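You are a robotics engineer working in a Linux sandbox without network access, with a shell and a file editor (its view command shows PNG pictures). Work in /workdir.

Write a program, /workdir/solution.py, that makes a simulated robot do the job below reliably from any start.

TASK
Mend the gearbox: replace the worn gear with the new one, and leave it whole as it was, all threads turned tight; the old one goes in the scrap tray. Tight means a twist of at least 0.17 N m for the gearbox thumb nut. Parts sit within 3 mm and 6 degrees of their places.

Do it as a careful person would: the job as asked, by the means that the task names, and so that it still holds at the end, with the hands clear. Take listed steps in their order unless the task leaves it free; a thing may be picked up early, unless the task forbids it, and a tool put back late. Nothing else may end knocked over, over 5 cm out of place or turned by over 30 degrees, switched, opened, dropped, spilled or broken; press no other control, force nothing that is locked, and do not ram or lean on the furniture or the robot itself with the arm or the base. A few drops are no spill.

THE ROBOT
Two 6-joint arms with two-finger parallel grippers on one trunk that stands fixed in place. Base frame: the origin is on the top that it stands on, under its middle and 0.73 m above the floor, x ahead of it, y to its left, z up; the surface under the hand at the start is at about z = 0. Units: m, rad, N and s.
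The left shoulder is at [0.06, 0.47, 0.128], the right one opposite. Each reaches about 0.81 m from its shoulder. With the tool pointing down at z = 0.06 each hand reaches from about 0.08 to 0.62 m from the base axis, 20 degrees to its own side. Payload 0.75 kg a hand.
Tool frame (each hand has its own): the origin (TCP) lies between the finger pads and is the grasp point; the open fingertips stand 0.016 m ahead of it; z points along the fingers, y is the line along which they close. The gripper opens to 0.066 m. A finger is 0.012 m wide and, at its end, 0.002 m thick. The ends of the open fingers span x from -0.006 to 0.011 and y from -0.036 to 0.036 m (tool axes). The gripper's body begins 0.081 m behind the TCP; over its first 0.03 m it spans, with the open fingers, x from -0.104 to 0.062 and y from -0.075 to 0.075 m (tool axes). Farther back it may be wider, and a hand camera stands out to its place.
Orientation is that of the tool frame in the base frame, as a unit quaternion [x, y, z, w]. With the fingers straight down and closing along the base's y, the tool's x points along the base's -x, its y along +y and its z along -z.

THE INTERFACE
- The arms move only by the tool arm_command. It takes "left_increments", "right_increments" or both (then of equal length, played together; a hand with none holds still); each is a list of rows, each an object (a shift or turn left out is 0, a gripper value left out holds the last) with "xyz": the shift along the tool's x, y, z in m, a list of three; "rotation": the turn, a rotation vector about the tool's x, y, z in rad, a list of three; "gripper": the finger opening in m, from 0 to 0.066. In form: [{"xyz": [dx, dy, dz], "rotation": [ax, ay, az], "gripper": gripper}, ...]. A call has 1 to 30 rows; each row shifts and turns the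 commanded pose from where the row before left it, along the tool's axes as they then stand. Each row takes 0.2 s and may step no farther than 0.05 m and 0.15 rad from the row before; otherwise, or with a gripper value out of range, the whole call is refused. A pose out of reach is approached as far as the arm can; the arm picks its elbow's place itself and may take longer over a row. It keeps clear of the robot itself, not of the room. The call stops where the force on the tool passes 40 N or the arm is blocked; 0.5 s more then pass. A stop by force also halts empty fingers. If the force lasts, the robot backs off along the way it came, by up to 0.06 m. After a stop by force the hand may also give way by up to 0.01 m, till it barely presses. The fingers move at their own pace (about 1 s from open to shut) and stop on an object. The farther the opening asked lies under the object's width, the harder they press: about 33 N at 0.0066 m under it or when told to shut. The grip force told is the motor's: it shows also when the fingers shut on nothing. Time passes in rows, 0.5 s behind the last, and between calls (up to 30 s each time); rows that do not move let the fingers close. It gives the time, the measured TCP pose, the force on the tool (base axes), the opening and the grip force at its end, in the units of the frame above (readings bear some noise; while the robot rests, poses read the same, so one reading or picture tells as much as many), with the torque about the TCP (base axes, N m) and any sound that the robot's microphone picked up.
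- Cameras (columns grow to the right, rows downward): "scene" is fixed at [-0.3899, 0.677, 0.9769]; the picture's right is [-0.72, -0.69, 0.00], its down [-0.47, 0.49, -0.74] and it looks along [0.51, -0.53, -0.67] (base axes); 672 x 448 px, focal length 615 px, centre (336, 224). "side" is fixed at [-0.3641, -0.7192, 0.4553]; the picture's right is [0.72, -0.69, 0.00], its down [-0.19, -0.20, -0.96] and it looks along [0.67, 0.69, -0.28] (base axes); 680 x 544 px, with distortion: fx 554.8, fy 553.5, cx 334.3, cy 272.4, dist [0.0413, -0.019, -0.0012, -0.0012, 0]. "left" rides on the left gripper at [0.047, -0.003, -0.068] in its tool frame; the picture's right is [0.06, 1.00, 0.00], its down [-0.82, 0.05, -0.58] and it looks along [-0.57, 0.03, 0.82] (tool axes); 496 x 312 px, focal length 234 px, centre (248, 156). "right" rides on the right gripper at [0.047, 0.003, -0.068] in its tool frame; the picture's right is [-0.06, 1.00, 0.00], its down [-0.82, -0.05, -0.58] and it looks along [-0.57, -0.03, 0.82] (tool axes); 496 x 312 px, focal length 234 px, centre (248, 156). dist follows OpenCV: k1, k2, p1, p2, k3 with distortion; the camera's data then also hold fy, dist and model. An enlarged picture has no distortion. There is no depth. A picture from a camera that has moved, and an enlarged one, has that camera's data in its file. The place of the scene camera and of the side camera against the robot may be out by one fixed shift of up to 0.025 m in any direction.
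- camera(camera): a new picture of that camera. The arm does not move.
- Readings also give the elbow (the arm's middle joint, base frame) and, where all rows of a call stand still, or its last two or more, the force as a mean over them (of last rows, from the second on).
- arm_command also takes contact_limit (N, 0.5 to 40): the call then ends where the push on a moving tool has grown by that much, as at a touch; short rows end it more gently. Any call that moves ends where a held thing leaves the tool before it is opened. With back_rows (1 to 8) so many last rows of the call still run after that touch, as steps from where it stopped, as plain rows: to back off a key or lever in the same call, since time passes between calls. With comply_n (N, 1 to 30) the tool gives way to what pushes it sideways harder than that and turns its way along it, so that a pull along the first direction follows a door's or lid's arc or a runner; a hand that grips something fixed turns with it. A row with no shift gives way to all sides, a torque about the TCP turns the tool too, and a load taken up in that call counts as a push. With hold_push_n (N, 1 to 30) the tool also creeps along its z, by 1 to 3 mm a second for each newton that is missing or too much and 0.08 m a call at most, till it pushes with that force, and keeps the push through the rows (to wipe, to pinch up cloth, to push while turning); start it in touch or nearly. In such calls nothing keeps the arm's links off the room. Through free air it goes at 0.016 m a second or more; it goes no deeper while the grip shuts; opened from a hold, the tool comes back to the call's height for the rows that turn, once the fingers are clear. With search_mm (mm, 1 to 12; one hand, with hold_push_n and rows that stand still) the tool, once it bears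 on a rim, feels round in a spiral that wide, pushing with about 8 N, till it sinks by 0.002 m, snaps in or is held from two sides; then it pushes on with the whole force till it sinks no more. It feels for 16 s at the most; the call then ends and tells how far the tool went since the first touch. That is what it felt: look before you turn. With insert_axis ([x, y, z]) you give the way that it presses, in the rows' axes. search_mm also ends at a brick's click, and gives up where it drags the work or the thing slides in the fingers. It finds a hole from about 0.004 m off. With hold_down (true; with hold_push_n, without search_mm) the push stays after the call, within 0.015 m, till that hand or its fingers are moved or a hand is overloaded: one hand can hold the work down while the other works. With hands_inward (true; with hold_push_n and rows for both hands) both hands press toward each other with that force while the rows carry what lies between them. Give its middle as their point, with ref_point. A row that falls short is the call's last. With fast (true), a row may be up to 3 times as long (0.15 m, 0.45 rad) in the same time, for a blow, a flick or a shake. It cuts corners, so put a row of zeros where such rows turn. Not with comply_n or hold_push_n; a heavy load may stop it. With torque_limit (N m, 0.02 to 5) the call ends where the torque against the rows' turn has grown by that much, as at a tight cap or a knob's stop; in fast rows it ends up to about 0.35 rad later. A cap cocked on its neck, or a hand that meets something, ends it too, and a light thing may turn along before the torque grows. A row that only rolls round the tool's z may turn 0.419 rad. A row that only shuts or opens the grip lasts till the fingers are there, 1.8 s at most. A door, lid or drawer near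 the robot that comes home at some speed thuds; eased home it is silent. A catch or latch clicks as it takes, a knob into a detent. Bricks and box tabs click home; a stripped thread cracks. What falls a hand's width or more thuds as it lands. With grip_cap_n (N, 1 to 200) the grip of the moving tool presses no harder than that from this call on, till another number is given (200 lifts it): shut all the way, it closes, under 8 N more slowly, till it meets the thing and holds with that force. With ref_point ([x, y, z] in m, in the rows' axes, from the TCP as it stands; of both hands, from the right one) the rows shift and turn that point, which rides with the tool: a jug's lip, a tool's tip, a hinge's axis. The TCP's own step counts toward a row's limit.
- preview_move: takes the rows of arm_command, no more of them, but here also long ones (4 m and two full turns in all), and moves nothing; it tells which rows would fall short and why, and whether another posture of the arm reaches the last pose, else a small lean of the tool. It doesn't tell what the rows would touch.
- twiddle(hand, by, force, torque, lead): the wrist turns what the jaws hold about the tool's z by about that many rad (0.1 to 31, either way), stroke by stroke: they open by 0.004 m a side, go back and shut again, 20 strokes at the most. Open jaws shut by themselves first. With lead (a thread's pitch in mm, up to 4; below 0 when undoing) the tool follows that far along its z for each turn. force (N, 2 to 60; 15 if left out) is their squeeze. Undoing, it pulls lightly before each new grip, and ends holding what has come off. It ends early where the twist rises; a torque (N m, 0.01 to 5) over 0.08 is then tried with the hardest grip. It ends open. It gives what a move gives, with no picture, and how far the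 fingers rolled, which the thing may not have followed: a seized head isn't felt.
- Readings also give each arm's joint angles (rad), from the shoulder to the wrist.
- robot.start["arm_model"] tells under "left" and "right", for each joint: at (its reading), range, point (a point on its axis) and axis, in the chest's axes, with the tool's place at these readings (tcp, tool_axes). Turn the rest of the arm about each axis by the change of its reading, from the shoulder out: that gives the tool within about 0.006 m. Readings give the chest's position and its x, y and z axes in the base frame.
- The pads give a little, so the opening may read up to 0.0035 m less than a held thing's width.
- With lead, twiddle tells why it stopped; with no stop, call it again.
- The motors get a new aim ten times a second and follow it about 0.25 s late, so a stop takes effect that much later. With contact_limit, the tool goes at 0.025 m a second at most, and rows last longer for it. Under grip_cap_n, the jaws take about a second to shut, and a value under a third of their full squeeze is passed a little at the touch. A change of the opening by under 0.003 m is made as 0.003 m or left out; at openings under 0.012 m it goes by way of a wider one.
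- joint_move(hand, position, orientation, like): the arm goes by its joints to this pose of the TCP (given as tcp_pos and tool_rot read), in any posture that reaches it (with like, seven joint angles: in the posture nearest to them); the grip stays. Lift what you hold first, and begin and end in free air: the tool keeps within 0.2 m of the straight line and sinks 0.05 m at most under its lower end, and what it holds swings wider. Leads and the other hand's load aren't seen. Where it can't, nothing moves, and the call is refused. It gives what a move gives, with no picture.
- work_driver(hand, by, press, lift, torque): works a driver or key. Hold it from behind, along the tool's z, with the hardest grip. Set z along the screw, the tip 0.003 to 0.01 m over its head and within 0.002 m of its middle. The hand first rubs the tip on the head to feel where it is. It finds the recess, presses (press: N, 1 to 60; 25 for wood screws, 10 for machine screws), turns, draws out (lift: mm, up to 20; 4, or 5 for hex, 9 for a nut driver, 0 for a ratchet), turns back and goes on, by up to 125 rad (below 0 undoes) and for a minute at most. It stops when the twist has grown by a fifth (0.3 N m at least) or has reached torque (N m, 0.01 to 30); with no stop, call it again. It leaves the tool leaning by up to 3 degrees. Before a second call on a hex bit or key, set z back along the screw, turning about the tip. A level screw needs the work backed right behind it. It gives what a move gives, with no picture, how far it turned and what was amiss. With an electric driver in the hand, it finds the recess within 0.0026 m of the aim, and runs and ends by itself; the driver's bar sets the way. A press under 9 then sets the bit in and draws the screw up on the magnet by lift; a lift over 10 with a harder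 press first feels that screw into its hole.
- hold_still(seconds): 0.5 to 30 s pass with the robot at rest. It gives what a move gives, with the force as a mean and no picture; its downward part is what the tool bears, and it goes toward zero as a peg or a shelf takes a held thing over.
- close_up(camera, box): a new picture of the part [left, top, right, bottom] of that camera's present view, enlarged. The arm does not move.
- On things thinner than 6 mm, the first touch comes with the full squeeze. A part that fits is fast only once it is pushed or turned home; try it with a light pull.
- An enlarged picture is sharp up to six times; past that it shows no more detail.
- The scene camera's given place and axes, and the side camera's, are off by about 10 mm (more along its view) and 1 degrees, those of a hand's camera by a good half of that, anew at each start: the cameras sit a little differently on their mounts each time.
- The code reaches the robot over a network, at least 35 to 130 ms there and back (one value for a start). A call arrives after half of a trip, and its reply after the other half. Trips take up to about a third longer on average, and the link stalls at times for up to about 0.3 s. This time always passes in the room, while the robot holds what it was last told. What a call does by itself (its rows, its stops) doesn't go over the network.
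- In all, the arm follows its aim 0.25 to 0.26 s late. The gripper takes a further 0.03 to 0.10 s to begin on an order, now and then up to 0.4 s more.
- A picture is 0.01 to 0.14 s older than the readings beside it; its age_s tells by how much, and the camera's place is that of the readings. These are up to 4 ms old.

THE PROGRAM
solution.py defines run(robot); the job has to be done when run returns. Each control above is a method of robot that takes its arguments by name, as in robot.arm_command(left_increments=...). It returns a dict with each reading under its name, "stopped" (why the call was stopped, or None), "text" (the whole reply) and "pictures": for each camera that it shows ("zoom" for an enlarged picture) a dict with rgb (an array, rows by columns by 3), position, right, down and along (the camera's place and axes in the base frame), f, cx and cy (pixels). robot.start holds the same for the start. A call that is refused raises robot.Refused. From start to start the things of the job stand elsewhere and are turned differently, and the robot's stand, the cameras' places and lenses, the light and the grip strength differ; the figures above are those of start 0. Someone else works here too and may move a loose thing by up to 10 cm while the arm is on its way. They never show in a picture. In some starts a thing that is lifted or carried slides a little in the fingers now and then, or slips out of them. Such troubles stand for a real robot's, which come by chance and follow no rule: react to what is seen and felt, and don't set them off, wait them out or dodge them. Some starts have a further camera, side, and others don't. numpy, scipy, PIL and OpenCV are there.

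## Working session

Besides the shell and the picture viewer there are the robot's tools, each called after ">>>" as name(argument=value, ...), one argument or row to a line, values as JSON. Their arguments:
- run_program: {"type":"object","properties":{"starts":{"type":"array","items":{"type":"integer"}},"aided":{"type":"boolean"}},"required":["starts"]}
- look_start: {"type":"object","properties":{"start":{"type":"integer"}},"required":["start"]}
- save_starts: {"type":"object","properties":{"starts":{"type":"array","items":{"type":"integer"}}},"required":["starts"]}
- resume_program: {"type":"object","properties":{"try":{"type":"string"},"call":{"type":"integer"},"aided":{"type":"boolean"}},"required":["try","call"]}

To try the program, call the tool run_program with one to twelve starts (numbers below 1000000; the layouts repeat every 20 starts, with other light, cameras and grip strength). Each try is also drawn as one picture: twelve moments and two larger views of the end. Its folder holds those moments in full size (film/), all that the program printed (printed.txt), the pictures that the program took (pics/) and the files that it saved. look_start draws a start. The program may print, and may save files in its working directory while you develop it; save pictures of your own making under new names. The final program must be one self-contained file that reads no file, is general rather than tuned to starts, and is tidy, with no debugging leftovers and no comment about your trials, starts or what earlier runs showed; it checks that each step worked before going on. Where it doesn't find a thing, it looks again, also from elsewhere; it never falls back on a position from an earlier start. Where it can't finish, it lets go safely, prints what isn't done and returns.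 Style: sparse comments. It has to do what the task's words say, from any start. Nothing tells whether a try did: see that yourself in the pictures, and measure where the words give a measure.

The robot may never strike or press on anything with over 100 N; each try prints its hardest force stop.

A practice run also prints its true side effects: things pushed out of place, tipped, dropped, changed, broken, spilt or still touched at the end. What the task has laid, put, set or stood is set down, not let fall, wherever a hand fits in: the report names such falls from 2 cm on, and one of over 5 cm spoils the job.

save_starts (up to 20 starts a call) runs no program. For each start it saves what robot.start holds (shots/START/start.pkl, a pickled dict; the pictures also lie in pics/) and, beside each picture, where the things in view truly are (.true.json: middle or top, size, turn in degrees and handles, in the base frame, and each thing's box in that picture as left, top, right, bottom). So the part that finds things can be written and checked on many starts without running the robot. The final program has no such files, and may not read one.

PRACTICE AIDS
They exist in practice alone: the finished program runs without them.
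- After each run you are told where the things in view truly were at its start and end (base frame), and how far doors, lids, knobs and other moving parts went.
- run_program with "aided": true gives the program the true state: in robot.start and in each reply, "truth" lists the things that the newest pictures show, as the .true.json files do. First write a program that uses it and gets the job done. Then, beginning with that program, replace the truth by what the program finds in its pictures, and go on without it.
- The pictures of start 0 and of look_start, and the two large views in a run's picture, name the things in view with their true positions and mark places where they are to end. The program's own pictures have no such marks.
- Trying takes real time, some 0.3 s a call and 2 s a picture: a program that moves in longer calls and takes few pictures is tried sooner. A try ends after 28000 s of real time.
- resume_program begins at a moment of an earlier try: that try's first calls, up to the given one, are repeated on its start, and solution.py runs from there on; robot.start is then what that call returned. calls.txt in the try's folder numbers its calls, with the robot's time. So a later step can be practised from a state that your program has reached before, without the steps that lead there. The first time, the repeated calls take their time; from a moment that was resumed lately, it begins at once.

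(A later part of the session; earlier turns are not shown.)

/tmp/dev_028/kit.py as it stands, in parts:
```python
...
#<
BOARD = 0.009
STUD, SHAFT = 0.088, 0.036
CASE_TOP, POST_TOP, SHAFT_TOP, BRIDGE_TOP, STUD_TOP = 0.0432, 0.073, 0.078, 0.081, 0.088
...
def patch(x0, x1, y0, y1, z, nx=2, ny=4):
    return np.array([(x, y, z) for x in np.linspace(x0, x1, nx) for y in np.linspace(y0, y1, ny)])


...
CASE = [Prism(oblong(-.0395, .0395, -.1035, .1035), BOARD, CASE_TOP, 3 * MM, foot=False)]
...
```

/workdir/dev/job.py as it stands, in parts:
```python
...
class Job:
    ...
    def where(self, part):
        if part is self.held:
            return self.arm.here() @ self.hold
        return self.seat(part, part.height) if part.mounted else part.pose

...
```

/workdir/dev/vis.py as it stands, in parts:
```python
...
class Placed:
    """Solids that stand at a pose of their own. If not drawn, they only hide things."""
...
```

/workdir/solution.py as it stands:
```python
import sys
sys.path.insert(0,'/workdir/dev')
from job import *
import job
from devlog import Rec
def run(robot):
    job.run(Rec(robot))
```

```bash
cd /workdir; sed -n 1,360p dev/job.py
```

```text
from kit import *
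from arm import *
from devlog import note, show, checkpoint
#<
REACH = 0.548
CLEAR = 0.112
GAP = 0.015
WRIST = 2.9
TWIST = 0.17
TIP = np.array([0, 0, 0.0145])
TURNS = np.array([0, 30, -30, 60, -60, 90, -90, 120, -120]) * DEG
NUDGES = np.array([(0, 0), (0, 0), (0, 1), (0, -1), (1, 0), (-1, 0)]) * 1.1 * MM


def room(things, points):
    """How far each set of points stays from the things."""
    return np.min([t.distance(points).min(-1) for t in things], 0)


def levelled(T, height):
    """A thing that seems to lean only a little lies flat."""
    if tilt(T) > 3.5 * DEG:
        return T
    return raised(pose(apply(T, UP * height), align(T[:3, 2], UP) @ T[:3, :3]), -height)


class Job:
    def __init__(self, robot):
        self.robot = robot
        self.arms = [Arm(robot, "left"), Arm(robot, "right")]
        self.survey, self.case_lost = Survey(self.arms), True
        self.nuts, self.bridge, self.middle, self.tray = [nut(STUD), nut(-STUD)], bridge(), middle_gear(), scrap_tray()
        self.worn, self.new = first_gear("worn gear", "brown"), first_gear("new gear", "white")
        self.new.mounted, self.new.lost, self.tray.lost = False, True, True
        self.parts = self.nuts + [self.bridge, self.middle, self.worn, self.new, self.tray]
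        self.arm, self.held, self.hold = self.arms[0], None, None
        self.kept_free = {}

    # Where things are

    def where(self, part):
        if part is self.held:
            return self.arm.here() @ self.hold
        return self.seat(part, part.height) if part.mounted else part.pose

    def seat(self, part, height=0.0):
        return raised(self.survey.case @ part.seat, height)

    def gearbox(self):
        back = np.eye(4) if self.survey.case is None else inv(self.survey.case)
        shape = CASE + [OUTPUT_GEAR]
        for part in self.parts:
            if part.mounted:
                shape.append(Placed(raised(part.seat, part.height), part.solids, part is self.bridge))
            elif not part.lost:
                shape.append(Placed(back @ self.where(part), part.solids, False))
        return shape

    def obstacles(self, *but):
        loose = [Placed(self.where(p), p.solids) for p in self.parts if p not in but and not p.lost]
        return POLE + [Placed(self.survey.case, BULK)] + loose

    def distance(self, arm, T):
        return apart(T[..., :3, 3], arm.shoulder)

    def arm_for(self, *places):
        """The arm that reaches all these places, else the one nearest to the first."""
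        best = min(self.arms, key=lambda arm: max(self.distance(arm, T) for T in places))
        if all(self.distance(best, T) < REACH for T in places):
            return best
        return min(self.arms, key=lambda arm: self.distance(arm, places[0]))

    def heading(self, arm):
        """Along the gearbox, away from the arm's shoulder."""
        along = self.survey.case[:3, 1] * np.sign(self.survey.case[:3, 1] @ (self.survey.case[:3, 3] - arm.shoulder))
        return np.arctan2(along[1], along[0])

    def hand_on(self, arm, part, T, turn_by=0.0):
        if part.round:
            return pose(apply(T, UP * part.grip), align(UP, T[:3, 2]) @ downward(self.heading(arm) + turn_by))
        along = T[:3, :3] @ self.survey.case[:3, :3].T @ downward(self.heading(arm))
        return pose(apply(T, UP * part.grip), along) @ pose((0.018, 0, 0))

    def ease(self, part, hand):
        """The room that the hand has at a part, or its slack in reach if that is less; enough counts as no more."""
        in_tray = not self.tray.lost and apart(hand[:3, 3], self.tray.pose[:3, 3]) < 0.035
        things = self.obstacles(part, self.tray) if in_tray else self.obstacles(part)
        slack = self.arm.slack(hand @ pose((0, 0, -0.045)))
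        return min(room(things, apply(hand, hand_points(part.width + GAP))), slack, 6 * MM)

    def grasp(self, part):
        """Straight from above, unless the hand has to turn or shift for room, or to lean for reach."""
        T = self.where(part)
        if part.mounted:
            return self.hand_on(self.arm, part, T)
        if part.round:
            hands = [self.hand_on(self.arm, part, T, a) for a in TURNS]
        else:
            shifts = [pose((x, y, 0)) for x in (0, -0.02, -0.04) for y in (0, 0.004, -0.004)]
            hands = [self.hand_on(self.arm, part, T) @ shift for shift in shifts]
        leans = [pose(TIP, turn([0, a * DEG, 0])) @ pose(-TIP - UP * abs(a) * 0.1 * MM) for a in (0, -12, 12, -24, 24)]
        return max((hand @ lean for lean in leans for hand in hands), key=lambda hand: self.ease(part, hand))

    def carrying(self, T, heading=None):
        """The hand's pose that brings the held part to T."""
        if self.held.round:
            R = downward(self.heading(self.arm) if heading is None else heading) @ self.hold[:3, :3]
            T = pose(T[:3, 3], align(R[:, 2], T[:3, 2]) @ R)
        return T @ inv(self.hold)

    def free_spot(self, part, arms):
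        """A place on the board, or else on the table beside it, with room for the part and these arms' fingers."""
        rim = strokes(level(part.rim, 0.008), level(np.roll(part.rim, -1, 0), 0.008), 0.01)[:, :3]
        grid = scatter(UP * BOARD, 0.33, 0.01)[:, :3, 3]
        foot = (grid[:, None] + rim)[..., :2]
        on_board = ((foot > BOARD_SPAN[0] + 0.005) & (foot < BOARD_SPAN[1] - 0.005)).all((1, 2))
        beside = (foot < BOARD_SPAN[0] - 0.02).all(1).any(1) & (foot < BOARD_SPAN[1]).all((1, 2))
        grid[beside, 2] = 0
        grid = grid[on_board | beside]
        T = pose(R=self.survey.case[:3, :3])
        places = apply(self.survey.case, grid)
        things = self.obstacles(part) + [Placed(K, p.solids) for p, K in self.kept_free.items() if p is not part]
        spare = np.minimum(room(things, apply(T, rim) + places[:, None]) - 0.018, places[:, 0] - 0.11)
        for arm in arms:
            hand = self.hand_on(arm, part, T)
            away = apart(hand[:3, 3] + places, arm.shoulder)
            spare = np.minimum(spare, room(things, apply(hand, hand_points(part.width + GAP)) + places[:, None]) - 0.008)
            spare = np.minimum(spare, 3 * np.minimum(REACH - 0.008 - away, away - 0.25))
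        if spare.max() < -0.004:
            raise Trouble("there is no room for the %s" % part.name)
        merit = np.clip(spare, 0, 0.012) + 10 * np.minimum(spare, 0) + 0.7 * grid[:, 2]
        return pose(places[np.argmax(merit - 0.03 * apart(places, self.where(part)[:3, 3]))], T[:3, :3])

    # Looking

    def look(self, needed=True):
        """Sees the gearbox, which corrects its place and the hand's."""
        arm = self.arm
        view = arm.picture()
        prior, cov = self.survey.expect(arm)
        fit = locate(view, self.gearbox(), prior, 2 * cov + spread(.5, .5, .5, .2, .2, .2), arm.cover())
        show(self, "look", view, fit, prior)
        if fit.share > 0.35 and fit.hits > 15:
            self.survey.learn(arm, fit.X, 4 * fit.cov)
        elif needed and fit.count > 45:
            self.case_lost = True
            raise Trouble("the gearbox is not where it was")
        return view

    def cover(self, part):
        """Tells which points of the camera's frame the fingers, the gearbox or the other parts hide."""
        back, fingers = inv(self.arm.eye()), self.arm.cover()
        if part is self.held or part.mounted:
            return fingers
        things = [Placed(back @ self.survey.case, CASE, False)]
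        things += [Placed(back @ self.where(p), p.solids, False) for p in self.parts if p not in (part, self.tray) and not p.lost]
        return lambda P: np.any([fingers(P)] + [t.hides(P, np.zeros(3), 0) for t in things], 0)

    def see(self, part, guess, cov, view=None, enough=0.22):
        """The part's pose near a guess, or None if it isn't there."""
        arm = self.arm
        X = inv(arm.eye()) @ guess
        middle = apply(X, UP * part.top / 2)
        zoom = (1500 + 50 * part.teeth) * middle[2] / arm.lens.f if part.teeth else 1
        if zoom > 1.4:
            view = arm.close_up(middle, zoom)
        elif view is None:
            view = arm.picture()
        twists = (0,)
        if part.teeth:
            twists = np.arange(-1, 2) / 3 * 2 * np.pi / part.teeth
            cov = cov + spread(0, 0, 0, 0, 0, 150 / part.teeth)
        fit = locate(view, part.exact, X, cov, self.cover(part), part.rough, twists)
        colour = colouring(view, fit.X[None], part.colours[:1])[0] / part.colours[0][2]
        show(self, "see", view, fit, X, part, colour)
        facing = -fit.X[:3, 2] @ fit.X[:3, 3] / np.linalg.norm(fit.X[:3, 3])
        good = fit.share > enough and fit.hits > 10 and colour > 0.2 and facing > 0.35
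        return arm.eye() @ fit.X if good else None

    def measure(self, view=None):
        """Sees how the held part sits in the fingers."""
        if self.arm.width < self.held.width / 2:
            raise Trouble("the %s left the fingers" % self.held.name)
        pads = pose((0, 0, 0.008))
        for cov in (spread(1.5, .4, 1.5, .7, 3, .7), spread(4, .5, 4, 1.5, 10, 3)):
            T = self.see(self.held, self.where(self.held), moved(cov, inv(pads) @ self.hold), view)
            if T is not None:
                self.hold = inv(self.arm.here()) @ T
                return
        note("UNMEASURED", self.held.name)

    def lookouts(self, hints, middle):
        """Leads a hand from one point of view to the next: over the hints, then over the whole top, from a middle out."""
        top = [np.array([x, y, 0]) for x in (0.2, 0.38) for y in (-0.36, -0.18, 0, 0.18, 0.36)]
        top.sort(key=lambda p: apart(p, middle))
        for turn_by in (0, 1.1, -1.1):
            for target in hints + top:
                arm = self.arm if self.held else min(self.arms, key=lambda a: apart(target, a.shoulder))
                outward = (target - arm.shoulder)[:2]
                heading = np.arctan2(outward[1], outward[0]) + turn_by
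                place = outward - 0.11 * np.array([np.cos(heading), np.sin(heading)])
                place *= np.clip(np.linalg.norm(place), 0.22, 0.52) / np.linalg.norm(place)
                place = np.clip(place + arm.shoulder[:2], (0.17, -0.45), (0.45, 0.45))
                self.use(arm)
                self.travel(arm.within_reach(pose(np.r_[place, 0.18], downward(heading))), None if self.held else 0.066)
                if arm.sureness < 0.8 and not self.held:
                    arm.see_fingers()
                yield arm.picture() if self.case_lost else self.look(needed=False)

    def overview(self):
        return View(self.robot.camera(camera="scene")["pictures"]["scene"])

    def find_gearbox(self):
        scene = self.overview()
        T, share = spot_gearbox(scene, scene.told, self.gearbox())
        note("scene gearbox", None if T is None else T[:2, 3], share)
        for view in self.lookouts([T[:3, 3]] if share > 0.3 else [], (0.3, 0)):
            T, share = spot_gearbox(view, self.arm.eye(), self.gearbox(), self.arm.cover())
            note("hand gearbox", None if T is None else T[:2, 3], share)
            if share > 0.4:
                self.survey.restart(T)
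                self.case_lost = False
                self.look()
                return
        raise LookupError("the gearbox is nowhere to be seen")

    def doubt_of(self, part, T, eye, lean):
        """The covariance of a pose that was guessed from one picture."""
        ray = np.r_[apply(inv(T), eye[:3, 3]), 0, 0, 0] * 0.03
        cov = spread(2, 2, 2, lean, lean, 0.1) if part.round else spread(6, 6, 2, lean / 3, lean / 3, 6)
        return moved(cov, pose(-UP * part.top / 2)) + np.outer(ray, ray)

    def candidates(self, part, view, eye, cover=None):
        """Likely poses of a part: level ones on the bench, and for a fallen part any on the gearbox too."""
        pitch, yaws = (2.5 * MM, (0,)) if part.round else (7 * MM, np.arange(-90, 90, 9) * DEG)
        places = scatter(np.array([0.03, 0, BOARD]), 0.4, pitch, yaws)
        beside = CASE[0].distance(places[:, :3, 3])
        above = [pose(UP * (z - BOARD)) @ places[beside < 0.012] for z in (CASE_TOP, 0.056, 0.07, 0.083) if part.fallen]
        places = self.survey.case @ np.vstack([places[(places[:, 0, 3] < 0.19) & (beside > 0.008)]] + above)
        at = places[:, :3, 3]
        nearest = np.minimum(*(apart(at, arm.shoulder) for arm in self.arms))
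        places = places[(at[:, 0] > 0.04) & (nearest > 0.13) & (nearest < 0.62) & (apart(at, eye[:3, 3]) < 1.3 * eye[2, 3])]
        for twin in self.parts:
            if twin is not part and twin.name == part.name and not twin.lost:
                ray = self.where(twin)[:3, 3] - eye[:3, 3]
                aside = np.linalg.norm(np.cross(places[:, :3, 3] - eye[:3, 3], ray), axis=1) / np.linalg.norm(ray)
                places = places[aside > 0.017]
        looks = part.colours, part.solids, 0.7 if part.round else 2
        found = sweep(view, eye, places, *looks, cover, 3)
        note("candidates", part.name, [(np.round(T[:3, 3], 3).tolist(), round(float(s), 2)) for T, s in found])
        found = [T for T, score in found if score > max(0.75, 0.8 * found[0][1])]
        if part.fallen and cover is not None:
            found += [polish(view, eye, T, self.doubt_of(part, T, eye, 15), *looks) for T in found]
        return found

    def fell_back(self, part):
        """Sees whether a part that slipped out now sits on its shaft or stud."""
        self.use(self.arm_for(self.seat(part)))
        self.travel(raised(self.hand_on(self.arm, part, self.seat(part)), part.rise + 0.035), part.width + GAP)
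        view = self.look(needed=False)
        for height in np.arange(0, part.rise + 0.003, 0.005):
            T = self.see(part, self.seat(part, height), spread(.7, .7, 2.5, 2, 2, .5), view, 0.4)
            if T is not None and apart(T[:3, 3], self.seat(part)[:3, 3]) < 3 * MM and tilt(T) < 5 * DEG:
                part.mounted, part.lost, part.fallen = True, False, False
                part.height = max(gap(self.seat(part), T)[2], 0.0)
                return True
        return False

    def hunt(self, part):
        """Finds a part that isn't where it was, or hasn't been seen yet."""
        if part.fallen and self.fell_back(part):
            return
        scene = self.overview()
        hints = self.candidates(part, scene, scene.told)
        if part.pose is not None:
            hints = [T for T in hints if apart(T[:3, 3], part.pose[:3, 3]) < 0.15][:1] + [part.pose] + hints
        middle = self.survey.case if part.pose is None else part.pose
        for view in self.lookouts([T[:3, 3] for T in hints], middle[:3, 3]):
            eye = self.arm.eye()
            for T in self.candidates(part, view, eye, self.arm.cover()):
                T = self.see(part, T, self.doubt_of(part, T, eye, 10), view, 0.4)
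                if T is not None and apply(T, UP * part.top / 2)[2] > -0.005:
                    part.pose, part.lost = levelled(T, part.top), False
                    return
        raise LookupError("the %s is nowhere to be seen" % part.name)

    def observe(self, part, doubt):
        """Sees a part again where it should be."""
        if part.mounted:
            self.look()
            return
        lean = 5 if part.fallen else 1.5
        T = self.see(part, part.pose, spread(doubt, doubt, doubt, lean, lean, 0.1 if part.round else 2), enough=0.3)
        if T is None:
            part.lost = True
            raise Trouble("the %s is not where it was" % part.name)
        part.pose = levelled(T, part.top)

    # Moving

    def travel(self, goal, width=None):
        """Goes to a pose, over the top of everything."""
        arm, here = self.arm, self.arm.here()
        height = CLEAR + (0.015 if self.held is None else max(0.015, self.hold[2, 3]))
        height += 0.025 * any(p.fallen for p in self.parts)
        way = [goal]
        if apart(here[:3, 3], goal[:3, 3]) > 0.012:
            way = [arm.within_reach(raised(T, height - T[2, 3])) for T in (here, goal) if T[2, 3] < height - 0.003] + way
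        roll = arm.joints_for(goal, np.r_[arm.q[:5], 0])[5]
        if abs(roll - arm.aim[5]) > 1.5:
            if here[2, 3] < height - 0.003 and len(way) > 1:
                arm.move(way.pop(0))
            arm.roll_to(roll)
        arm.move(*way, width=width)

    def park(self, arm):
        self.arm, side = arm, np.sign(arm.shoulder[1])
        self.travel(pose(arm.shoulder * [1, 1, 0] + [0.29, -0.07 * side, 0.22], downward(-0.8 * side)))
        arm.parked = True

    def use(self, arm):
        for other in self.arms:
            if other is not arm and not other.parked:
                self.park(other)
        self.arm = arm

    def fetch(self, part):
        arm = self.arm
        self.travel(self.grasp(part) @ pose((0, 0, -0.045)), part.width + GAP)
        self.observe(part, 4)
        hand = inv(self.where(part)) @ self.grasp(part)
        above = self.where(part) @ hand @ pose((0, 0, -0.024))
        if np.linalg.norm(miss(arm.here(), above)[:2]) > 0.005:
            arm.move(above, pace=0.015)
        arm.move(self.where(part) @ hand @ pose((0, 0, -0.006)), pace=0.012)
        before = self.where(part)
        self.observe(part, 1.5)
        goal = shifted(before @ hand, miss(before, self.where(part))[:3]) if part.round else self.where(part) @ hand
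        arm.settle(goal, (0, 0, 0.008), side=0.7 * MM, height=1.1 * MM, lean=1.2 * DEG)
        arm.grip(0)
        note("GRIP", part.name, arm.clock, arm.width, np.round(gap(goal, arm.here()) * 1e3, 1))
        if abs(arm.width - part.width + 0.001) > 0.004:
            part.lost = not part.mounted
            raise Trouble("the fingers missed the %s" % part.name)
        self.take_up(part)

    def take_up(self, part):
        arm, rise = self.arm, part.rise + 0.006 - part.height if part.mounted else 0.012
        self.hold, self.held = inv(arm.here()) @ self.where(part), part
        self.hold[1, 3] = 0
        part.mounted, part.fallen, part.height = False, False, 0.0
        arm.move(raised(arm.here(), rise), pace=0.008, free=False)
        self.survey.stir(0.5 * MM, 0.3 * DEG)

    def let_go(self):
        part, self.held.pose = self.held, self.where(self.held)
        self.arm.grip(part.width + GAP)
        self.held = None

    def lay(self, T):
```

```bash
cd /workdir; sed -n 361,700p dev/job.py
```

```text
        """Sets the held part down at T and sees that it lies there."""
        arm, part = self.arm, self.held
        heading = max(self.heading(arm) + TURNS, key=lambda a: self.ease(part, self.carrying(T, a)))
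        self.travel(self.carrying(raised(T, 0.02), heading))
        self.measure()
        arm.move(self.carrying(raised(T, -0.003), heading), pace=0.008, free=False)
        self.measure()
        short = apply(self.where(part), level(part.rim, 0))[:, 2].max() - T[2, 3]
        note("LAY", part.name, arm.clock, np.round(T[:3, 3], 3), "short", round(short * 1e3, 1), arm.force)
        if short > 0.006:
            self.kept_free[Part("something", part.solids, [])] = T
            raise Trouble("something is in the way of the %s" % part.name)
        self.let_go()
        self.kept_free.pop(part, None)
        arm.move(raised(arm.here(), 0.035), pace=0.02)
        self.observe(part, 2)

    def pick_up_for(self, part, goal):
        """Gets the part into a hand that reaches the goal, by way of the board if need be."""
        for _ in range(4):
            if self.held is None:
                if part.lost:
                    self.hunt(part)
                self.use(self.arm_for(self.where(part), goal))
                self.fetch(part)
            if self.distance(self.arm, goal) < REACH or self.arm is self.arm_for(goal):
                return
            self.lay(self.free_spot(part, self.arms))
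        raise Trouble("no hand reaches the place of the %s" % part.name)

    # Fitting

    def line_up(self, nudge=(0, 0), wrist=None):
        """Holds the part right over its shaft or stud; returns the hand's pose as a function of the part's height."""
        arm, part, heading = self.arm, self.held, None

        def at(height):
            return self.carrying(self.seat(part, height) @ pose((*nudge, 0)), heading)

        self.travel(at(part.rise + 0.02))
        self.measure(self.look())
        slid = miss(inv(self.hand_on(arm, part, self.seat(part))) @ self.seat(part), self.hold)
        lean = np.arccos(np.clip(-self.hold[2, 2], -1, 1))
        note("HOLD", part.name, np.round(slid[:3] * 1e3, 1), round(lean / DEG, 1))
        if np.linalg.norm(slid[:2]) > (4 if wrist is None else 1.6) * MM or abs(slid[2]) > 4 * MM or lean > 8 * DEG:
            self.lay(self.free_spot(part, [arm]))
            raise Trouble("the %s slid in the fingers" % part.name)
        if wrist is not None:
            arm.roll_to(wrist)
            heading = arm.heading()
        arm.move(at(part.rise + 0.005), pace=0.008)
        for _ in range(2):
            self.measure(self.look())
            off = miss(self.where(part), at(part.rise + 0.005) @ self.hold)
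            arm.settle(at(part.rise + 0.005), self.hold[:3, 3], height=2 * MM, lean=(0.8 if part.round else 0.3) * DEG)
            if np.linalg.norm(off[:2]) < 2.5 * MM:
                break
        return at

    def height_of(self, part):
        return self.where(part)[2, 3] - self.seat(part)[2, 3]

    def fit(self, part):
        """Slides a gear or the bridge down to its seat."""
        for nudge in NUDGES:
            self.pick_up_for(part, self.seat(part))
            arm, at = self.arm, self.line_up(nudge)
            arm.move(at(part.rise - 0.007), pace=0.003, free=False)
            note("ENTER", part.name, round(self.height_of(part) * 1e3, 1), arm.force)
            if self.height_of(part) < part.rise - 0.003:
                arm.move(at(-0.0025), pace=0.006, free=False)
                self.survey.stir(0.7 * MM, 0.4 * DEG)
                self.measure(self.look())
                off = gap(self.seat(part), self.where(part))
                note("SEAT", part.name, np.round(off[:3] * 1e3, 1), round(tilt(self.where(part)) / DEG, 1), arm.force)
                if np.linalg.norm(off[:2]) < 2.5 * MM and off[2] < 2 * MM and tilt(self.where(part)) < 2.5 * DEG:
                    self.let_go()
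                    part.mounted = True
                    arm.move(raised(arm.here(), 0.03), pace=0.015)
                    return
            arm.move(raised(arm.here(), part.rise + 0.012 - self.height_of(part)), pace=0.008, free=False)
            self.survey.stir(1 * MM, 0.5 * DEG)
        raise Trouble("the %s does not go on" % part.name)

    # The thumb nuts

    def nut_height(self, nut, guess, doubt=1.5):
        T = self.see(nut, self.seat(nut, guess), spread(.4, .4, doubt, .3, .3, .1), self.look())
        return None if T is None else T[2, 3] - self.seat(nut)[2, 3]

    def embrace(self, nut, wrist, check):
        """Brings the open fingers round a nut on its stud, with the wrist wound up."""
        arm, opening = self.arm, nut.width + 0.01

        def over(by):
            return pose(apply(self.where(nut), UP * (nut.grip + by)), downward(arm.heading()))

        if np.linalg.norm(miss(arm.here(), over(0))[:3]) < 0.008:
            arm.roll_to(wrist, opening)
        else:
            self.travel(raised(self.grasp(nut), 0.026), opening)
            self.look()
            for angle in (wrist,) if arm.rolled else (-0.4 * wrist, wrist):
                arm.roll_to(angle)
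                self.look()
            arm.rolled = check = True
            arm.settle(over(0.024), side=1.2 * MM, height=3 * MM, lean=1 * DEG)
            arm.move(over(0), pace=0.008)
        if check:
            seen = self.nut_height(nut, nut.height)
            note("NUT", round(nut.height * 1e3, 2), "seen", seen and round(seen * 1e3, 2))
            if seen is None:
                raise Trouble("the thumb nut can't be seen")
            if abs(seen - nut.height) > 1.5 * MM:
                nut.height = float(np.clip(seen, 0, THREAD))
        arm.settle(over(0), (0, 0, 0.008), side=0.6 * MM, height=1.8 * MM, lean=0.7 * DEG)

    def stroke(self, nut, wrist, **options):
        arm, before = self.arm, self.arm.q[5]
        whole = arm.roll_to(wrist, 0, **options)
        self.survey.stir(0.7 * MM, 0.3 * DEG)
        note("STROKE", arm.clock, whole, arm.width, round(arm.q[5], 3), arm.reply[arm.side + "_moment"])
        if abs(arm.width - nut.width + 0.001) > 0.004:
            raise Trouble("the fingers lost the thumb nut")
        nut.height = float(np.clip(nut.height + (arm.q[5] - before) / (2 * np.pi) * PITCH, 0, THREAD + 0.5 * MM))
        return whole

    def comes_off(self, nut):
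        """Pulls lightly, and sees whether the nut comes along."""
        arm, before = self.arm, self.arm.here()
        arm.move(raised(before, 0.004), free=False)
        lifted = arm.here()[2, 3] - before[2, 3]
        seen = self.nut_height(nut, min(nut.height, THREAD) + lifted / 2, 2.5)
        note("PULL", round(lifted * 1e3, 1), "height", round(nut.height * 1e3, 2), "seen", seen and round(seen * 1e3, 2), arm.force)
        if seen is not None and seen > THREAD + 1.5 * MM:
            nut.height = seen
            return True
        arm.move(before, free=False)
        return False

    def unscrew(self, nut):
        self.use(self.arm_for(self.where(nut)))
        for count in range(12):
            self.embrace(nut, -WRIST, count % 2 == 0)
            self.stroke(nut, WRIST)
            if nut.height > THREAD - 0.3 * MM and self.comes_off(nut):
                self.take_up(nut)
                return
        raise Trouble("the thumb nut does not come off")

    def start_thread(self, nut):
        for nudge in NUDGES:
            self.pick_up_for(nut, self.seat(nut))
            arm, at = self.arm, self.line_up(nudge, WRIST)
            arm.move(at(THREAD - 0.003), pace=0.004, free=False)
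            note("ENTER", nut.name, round(self.height_of(nut) * 1e3, 1), arm.force)
            if apart(self.where(nut)[:3, 3], at(0) @ self.hold[:, 3]) > 2.2 * MM:
                arm.move(raised(arm.here(), 0.012), pace=0.008, free=False)
                continue
            nut.mounted, nut.height, self.held = True, THREAD, None
            self.stroke(nut, -WRIST)
            if not self.comes_off(nut):
                return
            self.take_up(nut)
        raise Trouble("the thumb nut does not take")

    def inch(self):
        """Turns the wrist clockwise by a small step and tells the twist that it takes."""
        arm = self.arm
        arm.play(arm.roll_rows(-0.05) + [{}])
        note("TIGHT", round(arm.q[5], 3), arm.reply[arm.side + "_moment"][2], arm.width)
        return arm.reply[arm.side + "_moment"][2]

    def tighten(self, nut):
        """Turns on until the twist, less the wrist's own friction, is well over what is asked. Regrips after a slip."""
        arm = self.arm
        for margin in (1.8, 1.6, 1.3):
            self.embrace(nut, 1.2, True)
            friction = np.mean([self.inch() for _ in range(5)][1:])
            arm.grip(0)
            self.survey.stir(1 * MM, 1.5 * DEG)
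            width, twists = arm.width, [self.inch() - friction for _ in range(2)]
            while arm.width > width - 0.8 * MM:
                twists.append(self.inch() - friction)
                twist = np.mean(twists[-3:])
                if twist > margin * TWIST:
                    note("TIGHTENED", "friction %.2f twist %.2f" % (friction, twist), len(twists), margin, width, arm.width)
                    return True
                if len(twists) > 7 and twist < np.mean(twists[-8:-5]) + 0.02:
                    break
            note("REGRIP", np.round(twists, 2), width, arm.width)
            if max(twists) < TWIST:
                break
        return False

    def screw_on(self, nut):
        if nut.lost:
            self.hunt(nut)
        if nut.mounted:
            self.use(self.arm_for(self.where(nut)))
        else:
            self.start_thread(nut)
        for count in range(12):
            self.embrace(nut, WRIST, count % 2 == 0)
            near = nut.height < 1.5 * MM
            whole = self.stroke(nut, -WRIST, pace=0.2 if near else 0.41, torque_limit=0.06 if near else 0.12)
            if count in (2, 6) and nut.height > THREAD - 1.8 * MM and self.comes_off(nut):
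                self.take_up(nut)
                break
            if not whole and nut.height < 1.5 * MM and self.tighten(nut):
                self.arm.grip(nut.width + 0.01)
                nut.height = 0.0
                seen = self.nut_height(nut, 0)
                note("NUT home", seen)
                if seen is not None and seen < 1.5 * MM:
                    self.arm.move(raised(self.arm.here(), 0.03), pace=0.015)
                    return
        raise Trouble("the thumb nut does not get tight")

    # The job

    def survey_bench(self):
        for part in (self.tray, self.new):
            if part.lost:
                self.hunt(part)
        for part, goal in ((self.new, self.seat(self.new)), (self.worn, self.tray.pose)):
            if self.distance(self.arm_for(self.where(part), goal), goal) > REACH - 0.005:
                self.kept_free[part] = self.free_spot(part, self.arms)
                break
        for part in (self.bridge, self.middle):
            self.kept_free[part] = self.free_spot(part, [self.arm_for(self.seat(part))])

    def set_aside(self, part):
        if part.lost:
            self.hunt(part)
        if part.mounted and part in self.nuts:
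            self.unscrew(part)
        elif part.mounted or part.fallen:
            self.pick_up_for(part, self.where(part))
        if self.held is part:
            self.lay(self.free_spot(part, [self.arm]))

    def tray_floor(self):
        return pose(self.tray.pose[:3, 3] * [1, 1, 0] + UP * (BOARD + 0.004))

    def scrap(self, part):
        for _ in range(3):
            if self.tray.lost:
                self.hunt(self.tray)
            self.pick_up_for(part, self.tray.pose)
            self.travel(self.carrying(raised(self.tray_floor(), 0.11)))
            self.measure(self.look())
            self.observe(self.tray, 5)
            self.lay(self.tray_floor())
            self.arm.move(raised(self.arm.here(), 0.06), width=0.066)
            self.observe(self.tray, 5)
            off = gap(self.tray.pose, part.pose)
            note("SCRAP", np.round(off[:3] * 1e3, 1))
            if abs(off[0]) < 0.031 and abs(off[1]) < 0.019 and tilt(part.pose) < 10 * DEG:
                return
        raise Trouble("the %s is not in the tray" % part.name)

    def recover(self):
        """Gets the hand back to where a step can begin again."""
        arm, part = self.arm, self.held
        if part is not None:
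            arm.grip(0)
            if arm.width < part.width / 2:
                part.pose, part.lost, part.fallen, self.held = self.where(part), True, True, None
        if self.held is None:
            arm.grip(min(max(arm.width, 0.02) + GAP, 0.066))
        rise = CLEAR + 0.03 - arm.here()[2, 3]
        if rise > 0:
            arm.move(arm.within_reach(raised(arm.here(), rise)), pace=0.012, free=False)

    def steps(self):
        yield "find the tray and the new gear", self.survey_bench, ()
        for part in self.nuts + [self.bridge, self.middle]:
            yield "take off the " + part.name, self.set_aside, (part,)
        yield "lay the worn gear in the scrap tray", self.scrap, (self.worn,)
        for part in (self.new, self.middle, self.bridge):
            yield "fit the " + part.name, self.fit, (part,)
        for part in self.nuts:
            yield "screw the thumb nut on tight", self.screw_on, (part,)

    def attempt(self, action, arguments):
        bumps = 0
        for count in range(7):
            try:
                if count:
                    self.recover()
                for arm in self.arms:
                    if not arm.sureness:
                        arm.see_fingers()
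                if self.case_lost:
                    self.find_gearbox()
                return action(*arguments)
            except Trouble as trouble:
                print("Trying again:", trouble)
                note("TROUBLE", self.arm.clock, trouble)
                bumps += "force" in str(trouble)
                if bumps == 3:
                    raise LookupError("the hand keeps meeting something")
        raise LookupError("it went wrong too often")

    def withdraw(self):
        """Sets down what is held and takes both hands away."""
        for _ in range(3):
            try:
                if self.held is not None:
                    self.recover()
                if self.held is not None:
                    self.lay(self.free_spot(self.held, [self.arm]))
                if self.arm.width < 0.03:
                    self.arm.grip(0.04)
                for arm in sorted(self.arms, key=lambda a: a is not self.arm):
                    if not arm.parked:
                        self.park(arm)
                return
            except Trouble:
                pass

    def work(self):
        steps = list(self.steps())
        for done, (name, action, arguments) in enumerate(steps):
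            checkpoint(self, done, name)
            try:
                self.attempt(action, arguments)
            except Exception as reason:
                note("CRASH", __import__("traceback").format_exc())
                print("Giving up at '%s': %s." % (name, reason))
                print("Not done: %s." % "; ".join(each[0] for each in steps[done:]))
                return
        print("The gearbox is mended.")


def run(robot):
    job = Job(robot)
    job.work()
    job.withdraw()
```

```bash
cd /workdir; python3 dev/build.py final /tmp/final_try.py; awk 'length>120 {print FILENAME": "FNR": "length}' /tmp/final_try.py | wc -l; awk 'length>124 {print FNR": "length": "$0}' /tmp/final_try.py; grep -n "#" /tmp/final_try.py; grep -v -E "went|settle" runs/031_start194/log.txt | tail -90
```

```text
unused in edges {'eye'}
unused in hides {'eye', 'margin'}
never used: []
long lines: [544] lines 1572
12
477: 129:                 ("blue", np.vstack([patch(-.039, .039, -.09, .09, .025, 2, 4), patch(-.03, .03, -.103, .103, .025, 3, 2)]), 0.6),
479: 128:                 ("blue", np.vstack([patch(-.056, .056, -.09, .09, .03, 2, 5), patch(-.03, .03, -.125, .125, .03, 3, 2)]), -0.5),
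521: 128:     colours = [("grey", patch(-.008, .008, -.092, .092, .008, 2, 8), 1), ("grey", patch(-.026, .026, -.09, .09, 0, 2, 6), -0.6),
544: 135:     colours = [("yellow", patch(-.047, .047, -.035, .035, .018, 5, 4), 1), ("yellow", patch(-.066, .066, -.04, .04, .015, 2, 3), -0.5),
1050: 130:         things += [Placed(back @ self.where(p), p.solids, False) for p in self.parts if p not in (part, self.tray) and not p.lost]
12:# ---- Geometry and vision
453:# ---- The things of the job
563:# ---- The arms
898:# ---- The job
934:    # Where things are
1029:    # Looking
1188:    # Moving
1278:    # Fitting
1329:    # The thumb nuts
1456:    # The job
TIGHT 0.339 0.3 0.023
TIGHT 0.288 0.3 0.023
TIGHT 0.238 0.24 0.0227
TIGHT 0.184 0.25 0.0225
REGRIP [0.04 0.08 0.08 0.11 0.13 0.12 0.14 0.16 0.25 0.22 0.29 0.31 0.27 0.27 0.21 0.22] 0.023 0.0225
 look 309 l 553.2 0.74 130 surprise [-0.1  0.1  0.6  0.1 -0.   0.2] at [ 0.5 88.3 99.8] G [ 176.2 -115.7    1.6] m [1.1 0.3 0.2 0.1]
 see  309_thumb l 553.2 0.46 89 col 0.91 moved [-0.5 -0.8 -0.2 -0.1  0.1  4.5] at [174.2 -28.6  81.3] tilt 0.2 [([0.171, -0.025, 0.089], 0), ([0.341, -0.253, 0.018], 0)]
NUT 0.07 seen 0.28
TIGHT 1.167 0.03 0.0335
TIGHT 1.116 0.04 0.0335
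TIGHT 1.065 0.02 0.0335
TIGHT 1.014 0.01 0.0335
TIGHT 0.967 0.04 0.0335
TIGHT 0.934 0.26 0.023
TIGHT 0.882 0.29 0.023
TIGHT 0.836 0.24 0.0227
TIGHT 0.788 0.34 0.0227
TIGHT 0.736 0.27 0.0225
TIGHT 0.68 0.32 0.0225
TIGHTENED friction 0.03 twist 0.28 6 1.6 0.023 0.0225
 look 324 l 568.8 0.73 88 surprise [ 0.2  0.4 -0.2  0.   0.4 -0.2] at [-0.2 87.8 99.5] G [ 176.  -115.9    1.5] m [1.1 0.3 0.2 0.1]
 see  324_thumb l 568.8 0.45 86 col 0.78 moved [-0.6 -0.3 -0.1 -0.   0.2  6.3] at [174.1 -28.6  81.1] tilt 0.2 [([0.172, -0.025, 0.089], 0), ([0.341, -0.253, 0.018], 0)]
NUT home 9.043532782231078e-05
=== STEP 10 screw the thumb nut on tight call 325 clock 571.3 real 1280
 see  328_thumb r 579.7 0.67 129 col 1.00 moved [-1.2  1.7  0.4 -0.6  0.4  0.6] at [ 341.9 -254.7    9.3] tilt 0.7 [([0.172, -0.025, 0.089], 0), ([0.341, -0.253, 0.018], 0)]
 see  330_thumb r 582.4 0.61 118 col 1.00 moved [ 0.1 -0.7 -0.2 -0.9  0.5 -0.4] at [ 342.7 -254.7    9.5] tilt 1.0 [([0.172, -0.025, 0.089], 0), ([0.341, -0.253, 0.018], 0)]
GRIP thumb nut 585.4 0.023 [-0.1 -0.2 -0.5 -3.3  3.8 -5.6]
 look 335 r 590.5 0.81 265 surprise [-0.7 -1.  -0.9  0.2  0.2 -0. ] at [  1.6 -90.7 125. ] G [ 176.4 -116.3    1.7] m [ 1.  -0.   0.1 -0. ]
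 see  335_thumb r 590.5 0.65 79 col 1.00 moved [-0.  -0.   0.1 -0.1  0.8  0.6] at [ 180.4 -207.6  105.2] tilt 1.0 [([0.172, -0.025, 0.089], 0), ([0.176, -0.204, 0.114], 0)]
HOLD thumb nut [ 0.  -0.   0.6] 0.6
 look 338 r 595.4 0.79 82 surprise [-0.1 -0.4  0.5  0.1 -0.2  0.2] at [ -0.4 -87.6 111.9] G [ 176.6 -115.9    1.8] m [ 1.  -0.   0.1 -0. ]
 see  338_thumb r 595.4 0.71 88 col 1.00 moved [-0.2 -0.   0.2 -0.1 -0.1 -0.5] at [ 178.8 -204.    93.1] tilt 0.3 [([0.172, -0.025, 0.089], 0), ([0.174, -0.201, 0.102], 1)]
ENTER thumb nut 5.9 [-1.3  0.2 10.3]
STROKE 605.3 True 0.023 -2.886 [-0.01, 0.23, 0.02]
 look 345 r 606.5 0.86 60 surprise [-0.1  0.3 -0.8 -0.  -0.2  0. ] at [  0.5 -87.5 106.3] G [ 176.6 -115.9    1.8] m [ 1.1 -0.   0.1 -0.1]
 see  345_thumb r 606.5 0.66 82 col 1.00 moved [ 0.3  0.3  0.3  0.1 -0.1 -5.5] at [ 179.7 -203.6   86.5] tilt 0.1 [([0.172, -0.024, 0.09], 0), ([0.175, -0.2, 0.096], 0)]
PULL 1.4 height 5.13 seen 5.52 [ -0.4   1.6 -11.6]
 look 348 r 612.4 0.80 84 surprise [ 0.2  0.1  0.7  0.1 -0.1  0.4] at [  0.6 -88.  105.1] G [ 176.6 -116.     1.8] m [ 1.1 -0.   0.1 -0.1]
 see  348_thumb r 612.4 0.60 115 col 1.00 moved [-0.   0.4  0.1 -0.   0.1 -5.6] at [ 179.7 -204.2   86. ] tilt 0.1 [([0.172, -0.025, 0.089], 0), ([0.175, -0.201, 0.095], 0)]
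NUT 5.13 seen 5.04
STROKE 619.7 True 0.0227 -2.887 [0.05, 0.08, 0.01]
STROKE 627.8 True 0.0225 -2.886 [0.04, 0.01, 0.02]
 look 355 r 631.9 0.79 81 surprise [ 0.9  0.   0.4 -0.  -0.1  0. ] at [  0.1 -88.1 104.1] G [ 176.6 -116.     1.8] m [ 1.1 -0.   0.1 -0.1]
 see  355_thumb r 631.9 0.57 110 col 1.00 moved [-0.3 -0.1  0.1 -0.1  0.1 -2.7] at [ 179.  -204.2   84.2] tilt 0.1 [([0.171, -0.025, 0.089], 0), ([0.174, -0.201, 0.093], 0)]
NUT 3.29 seen 3.24
STROKE 640.9 True 0.0227 -2.887 [-0.16, -0.04, 0.03]
STROKE 651.0 True 0.023 -2.891 [-0.09, 0.04, -0.01]
 look 363 r 655.0 0.78 85 surprise [ 0.9  0.3  0.2 -0.   0.   0.5] at [  1.1 -87.7 101.8] G [ 176.  -116.     1.6] m [ 1.1 -0.   0.1 -0.1]
 see  363_thumb r 655.0 0.56 109 col 1.00 moved [-0.6 -0.1 -0.1 -0.   0.2 -0.8] at [ 178.1 -204.4   82.5] tilt 0.2 [([0.171, -0.025, 0.089], 0), ([0.173, -0.201, 0.091], 0)]
NUT 1.45 seen 1.52
STROKE 668.4 True 0.023 -2.896 [0.12, 0.13, 0.02]
    STOP 679.3 stopped in row 17 (right hand): the torque grew by the amount asked; the commanded pose is now the measured one
STROKE 679.3 False 0.0227 -0.058 [-0.12, -0.09, -0.03]
 look 370 r 681.1 0.89 118 surprise [ 0.5  0.1 -0.7  0.1  0.   0.3] at [ -0.6 -88.9 100.4] G [ 175.7 -116.2    1.3] m [ 1.1 -0.   0.1 -0.1]
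 see  370_thumb r 681.1 0.52 100 col 1.00 moved [0.1 0.4 0.2 0.  0.1 3.4] at [ 177.5 -204.5   80.9] tilt 0.1 [([0.171, -0.025, 0.089], 0), ([0.172, -0.201, 0.089], 0)]
NUT 0.06 seen -0.14
TIGHT 1.152 -0.02 0.0338
TIGHT 1.107 0.01 0.0338
TIGHT 1.053 0.01 0.0338
TIGHT 1.003 -0.01 0.0338
TIGHT 0.952 -0.02 0.0338
TIGHT 0.906 0.11 0.0227
TIGHT 0.858 0.05 0.0227
TIGHT 0.808 0.1 0.0227
TIGHT 0.762 0.08 0.0227
TIGHT 0.711 0.13 0.0227
TIGHT 0.665 0.16 0.0227
TIGHT 0.614 0.16 0.0227
TIGHT 0.565 0.15 0.0227
TIGHT 0.518 0.23 0.0227
TIGHT 0.473 0.26 0.0227
TIGHT 0.419 0.2 0.0225
TIGHT 0.365 0.18 0.0225
TIGHT 0.312 0.12 0.022
REGRIP [0.11 0.05 0.1  0.08 0.13 0.16 0.16 0.15 0.23 0.26 0.2  0.18 0.12] 0.0227 0.022
 look 392 r 704.2 0.89 120 surprise [ 0.2  0.3 -0.5  0.1 -0.   0. ] at [ -0.1 -88.7  98.4] G [ 175.6 -116.2    1. ] m [ 1.1 -0.   0.1 -0.1]
 see  392_thumb r 704.2 0.49 93 col 1.00 moved [ 0.4  0.4  0.3  0.1  0.  -0.2] at [ 177.2 -204.7   80.7] tilt 0.1 [([0.172, -0.025, 0.089], 0), ([0.172, -0.201, 0.089], 0)]
NUT 0.06 seen -0.26
TIGHT 1.155 0.02 0.034
TIGHT 1.103 -0.04 0.034
TIGHT 1.053 -0.04 0.034
TIGHT 1.008 0.02 0.034
TIGHT 0.958 0.01 0.034
TIGHT 0.925 0.29 0.022
TIGHT 0.878 0.23 0.022
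TIGHT 0.827 0.29 0.022
TIGHTENED friction -0.01 twist 0.28 3 1.6 0.0222 0.022
 look 403 r 715.1 0.84 229 surprise [ 0.1  0.1 -0.3 -0.1  0.1 -0.4] at [  0.2 -88.4  98.2] G [ 175.4 -116.5    1. ] m [ 1.1 -0.   0.1 -0.1]
 see  403_thumb r 715.1 0.52 99 col 0.99 moved [ 0.3 -0.1  0.5 -0.  -0.   2.7] at [ 177.2 -204.7   80.5] tilt 0.0 [([0.172, -0.025, 0.089], 0), ([0.172, -0.201, 0.089], 0)]
NUT home -0.00048145887618633587
```

```bash
cd /workdir; cp -r dev /tmp/dev_031; python3 - <<'E'
import re
p='dev/kit.py'; s=open(p).read()
s=s.replace('''                ("blue", np.vstack([patch(-.039, .039, -.09, .09, .025, 2, 4), patch(-.03, .03, -.103, .103, .025, 3, 2)]), 0.6),
''','''                ("blue", np.vstack([patch(-.039, .039, -.09, .09, .025, 2, 4),
                                    patch(-.03, .03, -.103, .103, .025, 3, 2)]), 0.6),
''')
s=s.replace('''                ("blue", np.vstack([patch(-.056, .056, -.09, .09, .03, 2, 5), patch(-.03, .03, -.125, .125, .03, 3, 2)]), -0.5),
''','''                ("blue", np.vstack([patch(-.056, .056, -.09, .09, .03, 2, 5),
                                    patch(-.03, .03, -.125, .125, .03, 3, 2)]), -0.5),
''')
s=s.replace('''    colours = [("grey", patch(-.008, .008, -.092, .092, .008, 2, 8), 1), ("grey", patch(-.026, .026, -.09, .09, 0, 2, 6), -0.6),
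''','''    colours = [("grey", patch(-.008, .008, -.092, .092, .008, 2, 8), 1),
               ("grey", patch(-.026, .026, -.09, .09, 0, 2, 6), -0.6),
''')
s=s.replace('''    colours = [("yellow", patch(-.047, .047, -.035, .035, .018, 5, 4), 1), ("yellow", patch(-.066, .066, -.04, .04, .015, 2, 3), -0.5),
''','''    colours = [("yellow", patch(-.047, .047, -.035, .035, .018, 5, 4), 1),
               ("yellow", patch(-.066, .066, -.04, .04, .015, 2, 3), -0.5),
''')
s=s.replace('''BOARD = 0.009
''','''# The gearbox's frame: origin on the bench under the middle shaft, y along the row of shafts toward the worn gear.
BOARD = 0.009
''')
open(p,'w').write(s)
p='dev/job.py'; s=open(p).read()
s=s.replace('''        things = [Placed(back @ self.survey.case, CASE, False)]
        things += [Placed(back @ self.where(p), p.solids, False) for p in self.parts if p not in (part, self.tray) and not p.lost]
''','''        others = [p for p in self.parts if p not in (part, self.tray) and not p.lost]
        things = [Placed(back @ self.survey.case, CASE, False)]
        things += [Placed(back @ self.where(p), p.solids, False) for p in others]
''')
open(p,'w').write(s)
E
python3 dev/build.py final; awk 'length>120 {print FNR": "length": "$0}' solution.py; cat dev/mock.py | head -60
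```

```text
unused in edges {'eye'}
unused in hides {'margin', 'eye'}
never used: []
long lines: [] lines 1578
495: 121:     def __init__(self, name, solids, colours, seat=None, rise=0.0, grip=0.0, width=0.0, teeth=0, exact=None, rough=None):
510: 121:     return [count] + [[Teeth(count, z, (count / 2 - 1.3) * MM, (count / 2 + 1.05) * MM, every=k)] + rest for k in (1, 2)]
534: 123:     return Part("middle gear", solids, colours, (0, 0, CASE_TOP), SHAFT_TOP - CASE_TOP, .035, .016, *wheel(52, .019, rest))
1027: 121:             spare = np.minimum(spare, room(things, apply(hand, hand_points(part.width + GAP)) + places[:, None]) - 0.008)
1091: 122:         """Leads a hand from one point of view to the next: over the hints, then over the whole top, from a middle out."""
1138: 124:         places = places[(at[:, 0] > 0.04) & (nearest > 0.13) & (nearest < 0.62) & (apart(at, eye[:3, 3]) < 1.3 * eye[2, 3])]
1203: 121:             way = [arm.within_reach(raised(T, height - T[2, 3])) for T in (here, goal) if T[2, 3] < height - 0.003] + way
"""Kinematic stand-in for logic, reach and clearance checks."""
import sys,pickle,json,os; sys.path.insert(0,'/workdir/dev')
import devlog; devlog.show=lambda *a,**k:None; devlog.checkpoint=lambda j,i,n='':devlog.note('=== STEP',n,j.robot.t)
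import job as JM, arm as AM
from job import *
class Mock:
    Refused=Exception
    def __init__(s,n):
        s.start=pickle.load(open(f'/workdir/shots/{n}/start.pkl','rb')); s.state={k:v for k,v in s.start.items() if k!='pictures'}; s.t=0; s.pics=0; s.calls=0
        s.C={h:pose(s.start[h+'_tcp_pos'],Rotation.from_quat(s.start[h+'_tool_rot']).as_matrix()) for h in('left','right')}
        s.truth={o['name']:o for o in json.load(open(f'/workdir/shots/{n}/pics/000_scene.true.json'))['things']}
        s.q=None; s.worst=[]; s.nut={}; s.minroom=(1,''); s.far=0
    def arm_command(s,torque_limit=None,**k):
        (key,rows),=k.items(); h=key.split('_')[0]; J=s.job; a=[x for x in J.arms if x.side==h][0]; q=a.q.copy(); stop=None; s.calls+=1
        assert 1<=len(rows)<=30
        for r in rows:
            x=np.r_[r.get('xyz',[0,0,0]),r.get('rotation',[0,0,0])].astype(float)
            assert np.linalg.norm(x[:3])<=.05 and np.linalg.norm(x[3:])<=(.419 if not x[:5].any() else .15),x
            s.C[h]=s.C[h]@step(x); q0=q; q=a.chain.solve(s.C[h],q); T=a.chain.forward(q)[0]; e=np.abs(miss(T,s.C[h])).max(); s.t+=.2
            if e>2e-3: s.worst.append((round(s.t),round(e,3),np.round(T[:3,3],3)))
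            s.far=max(s.far,apart(T[:3,3],a.shoulder))
            if 'gripper' in r:
                w=r['gripper']
                if w==0:
                    p=min((p for p in J.parts if p is not J.tray and not p.lost),key=lambda p:np.linalg.norm(apply(J.where(p),UP*p.grip)-T[:3,3])); w=p.width-.001; s.gripped=p
                else: s.gripped=None
                if len(r)==1: s.t+=.6
                s.state[h+'_width']=w
            p=getattr(s,'gripped',None)
            if p in J.nuts and not x[:5].any() and T[2,3]<.108:
                s.nut[p]=s.nut.get(p,0)+(q[5]-q0[5])/6.283*MM; s.nut[p]=min(s.nut[p],THREAD+1e-5)
                if torque_limit and s.nut[p]<0: stop='torque'; break
            if J.survey.case is not None:
                near=min((p for p in J.parts if not p.lost and p is not J.tray),key=lambda p:np.linalg.norm(J.where(p)[:3,3]-T[:3,3]))
                if apart(T[:3,3],J.survey.case[:3,3])>.1 or T[2,3]>.125:
                  if not near.mounted or T[2,3]>.125:
                    d=room(J.obstacles(J.held or near,J.tray),apply(T,hand_points(s.state[h+'_width'])))
                    if d<s.minroom[0]: s.minroom=(round(d,4),round(s.t),np.round(T[:3,3],3))
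        s.t+=.6
        j=np.zeros(7); j[JOINTS]=q*a.chain.sense
        s.state.update({h+'_tcp_pos':T[:3,3],h+'_tool_rot':Rotation.from_matrix(T[:3,:3]).as_quat(),h+'_joint angles':j,'stopped':stop,'clock':round(s.t,1),h+'_moment':[0,0,-s.nut.get(p,0)/MM*6.283*.5 if p in J.nuts else 0]})
        return dict(s.state)
class MJob(Job):
    def look(s,needed=True): s.robot.pics+=1
    def see(s,part,guess,cov,view=None,enough=0):
        s.robot.pics+=view is None and bool(part.teeth or not(s.held is part or part.mounted))
        if part in s.nuts and cov[0,0]<(.5*MM)**2 and cov[2,2]>(2*MM)**2:
            h=s.robot.nut[part]; return s.seat(part,h+(.004 if h>THREAD else 0))
        return guess
    def overview(s): return None
    def find_gearbox(s):
        g=np.array(s.robot.truth['bearing bridge']['centre'])*[1,1,0]; s.survey.case=pose(g)
        next(s.lookouts([g],g)); s.survey.restart(pose(g)); s.case_lost=False
    def hunt(s,part):
        if part is s.tray: T=s.survey.case@pose((0,.178,.009))
        else: o=s.robot.truth['new gear']; T=pose(np.array(o['centre'])-[0,0,.0095],turn([o['tilt']*DEG,0,0]))
        next(s.lookouts([T[:3,3]],T[:3,3])); part.pose,part.lost=T,False
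    def lay(s,T):
        s.robot.laid.append('%s:%s(%d,%d)'%(s.arm.side[0],s.held.name.split()[0],*((inv(s.survey.case)@T)[:2,3]*1e3))); Job.lay(s,T)
AM.PLAY[:]=1e-5
```

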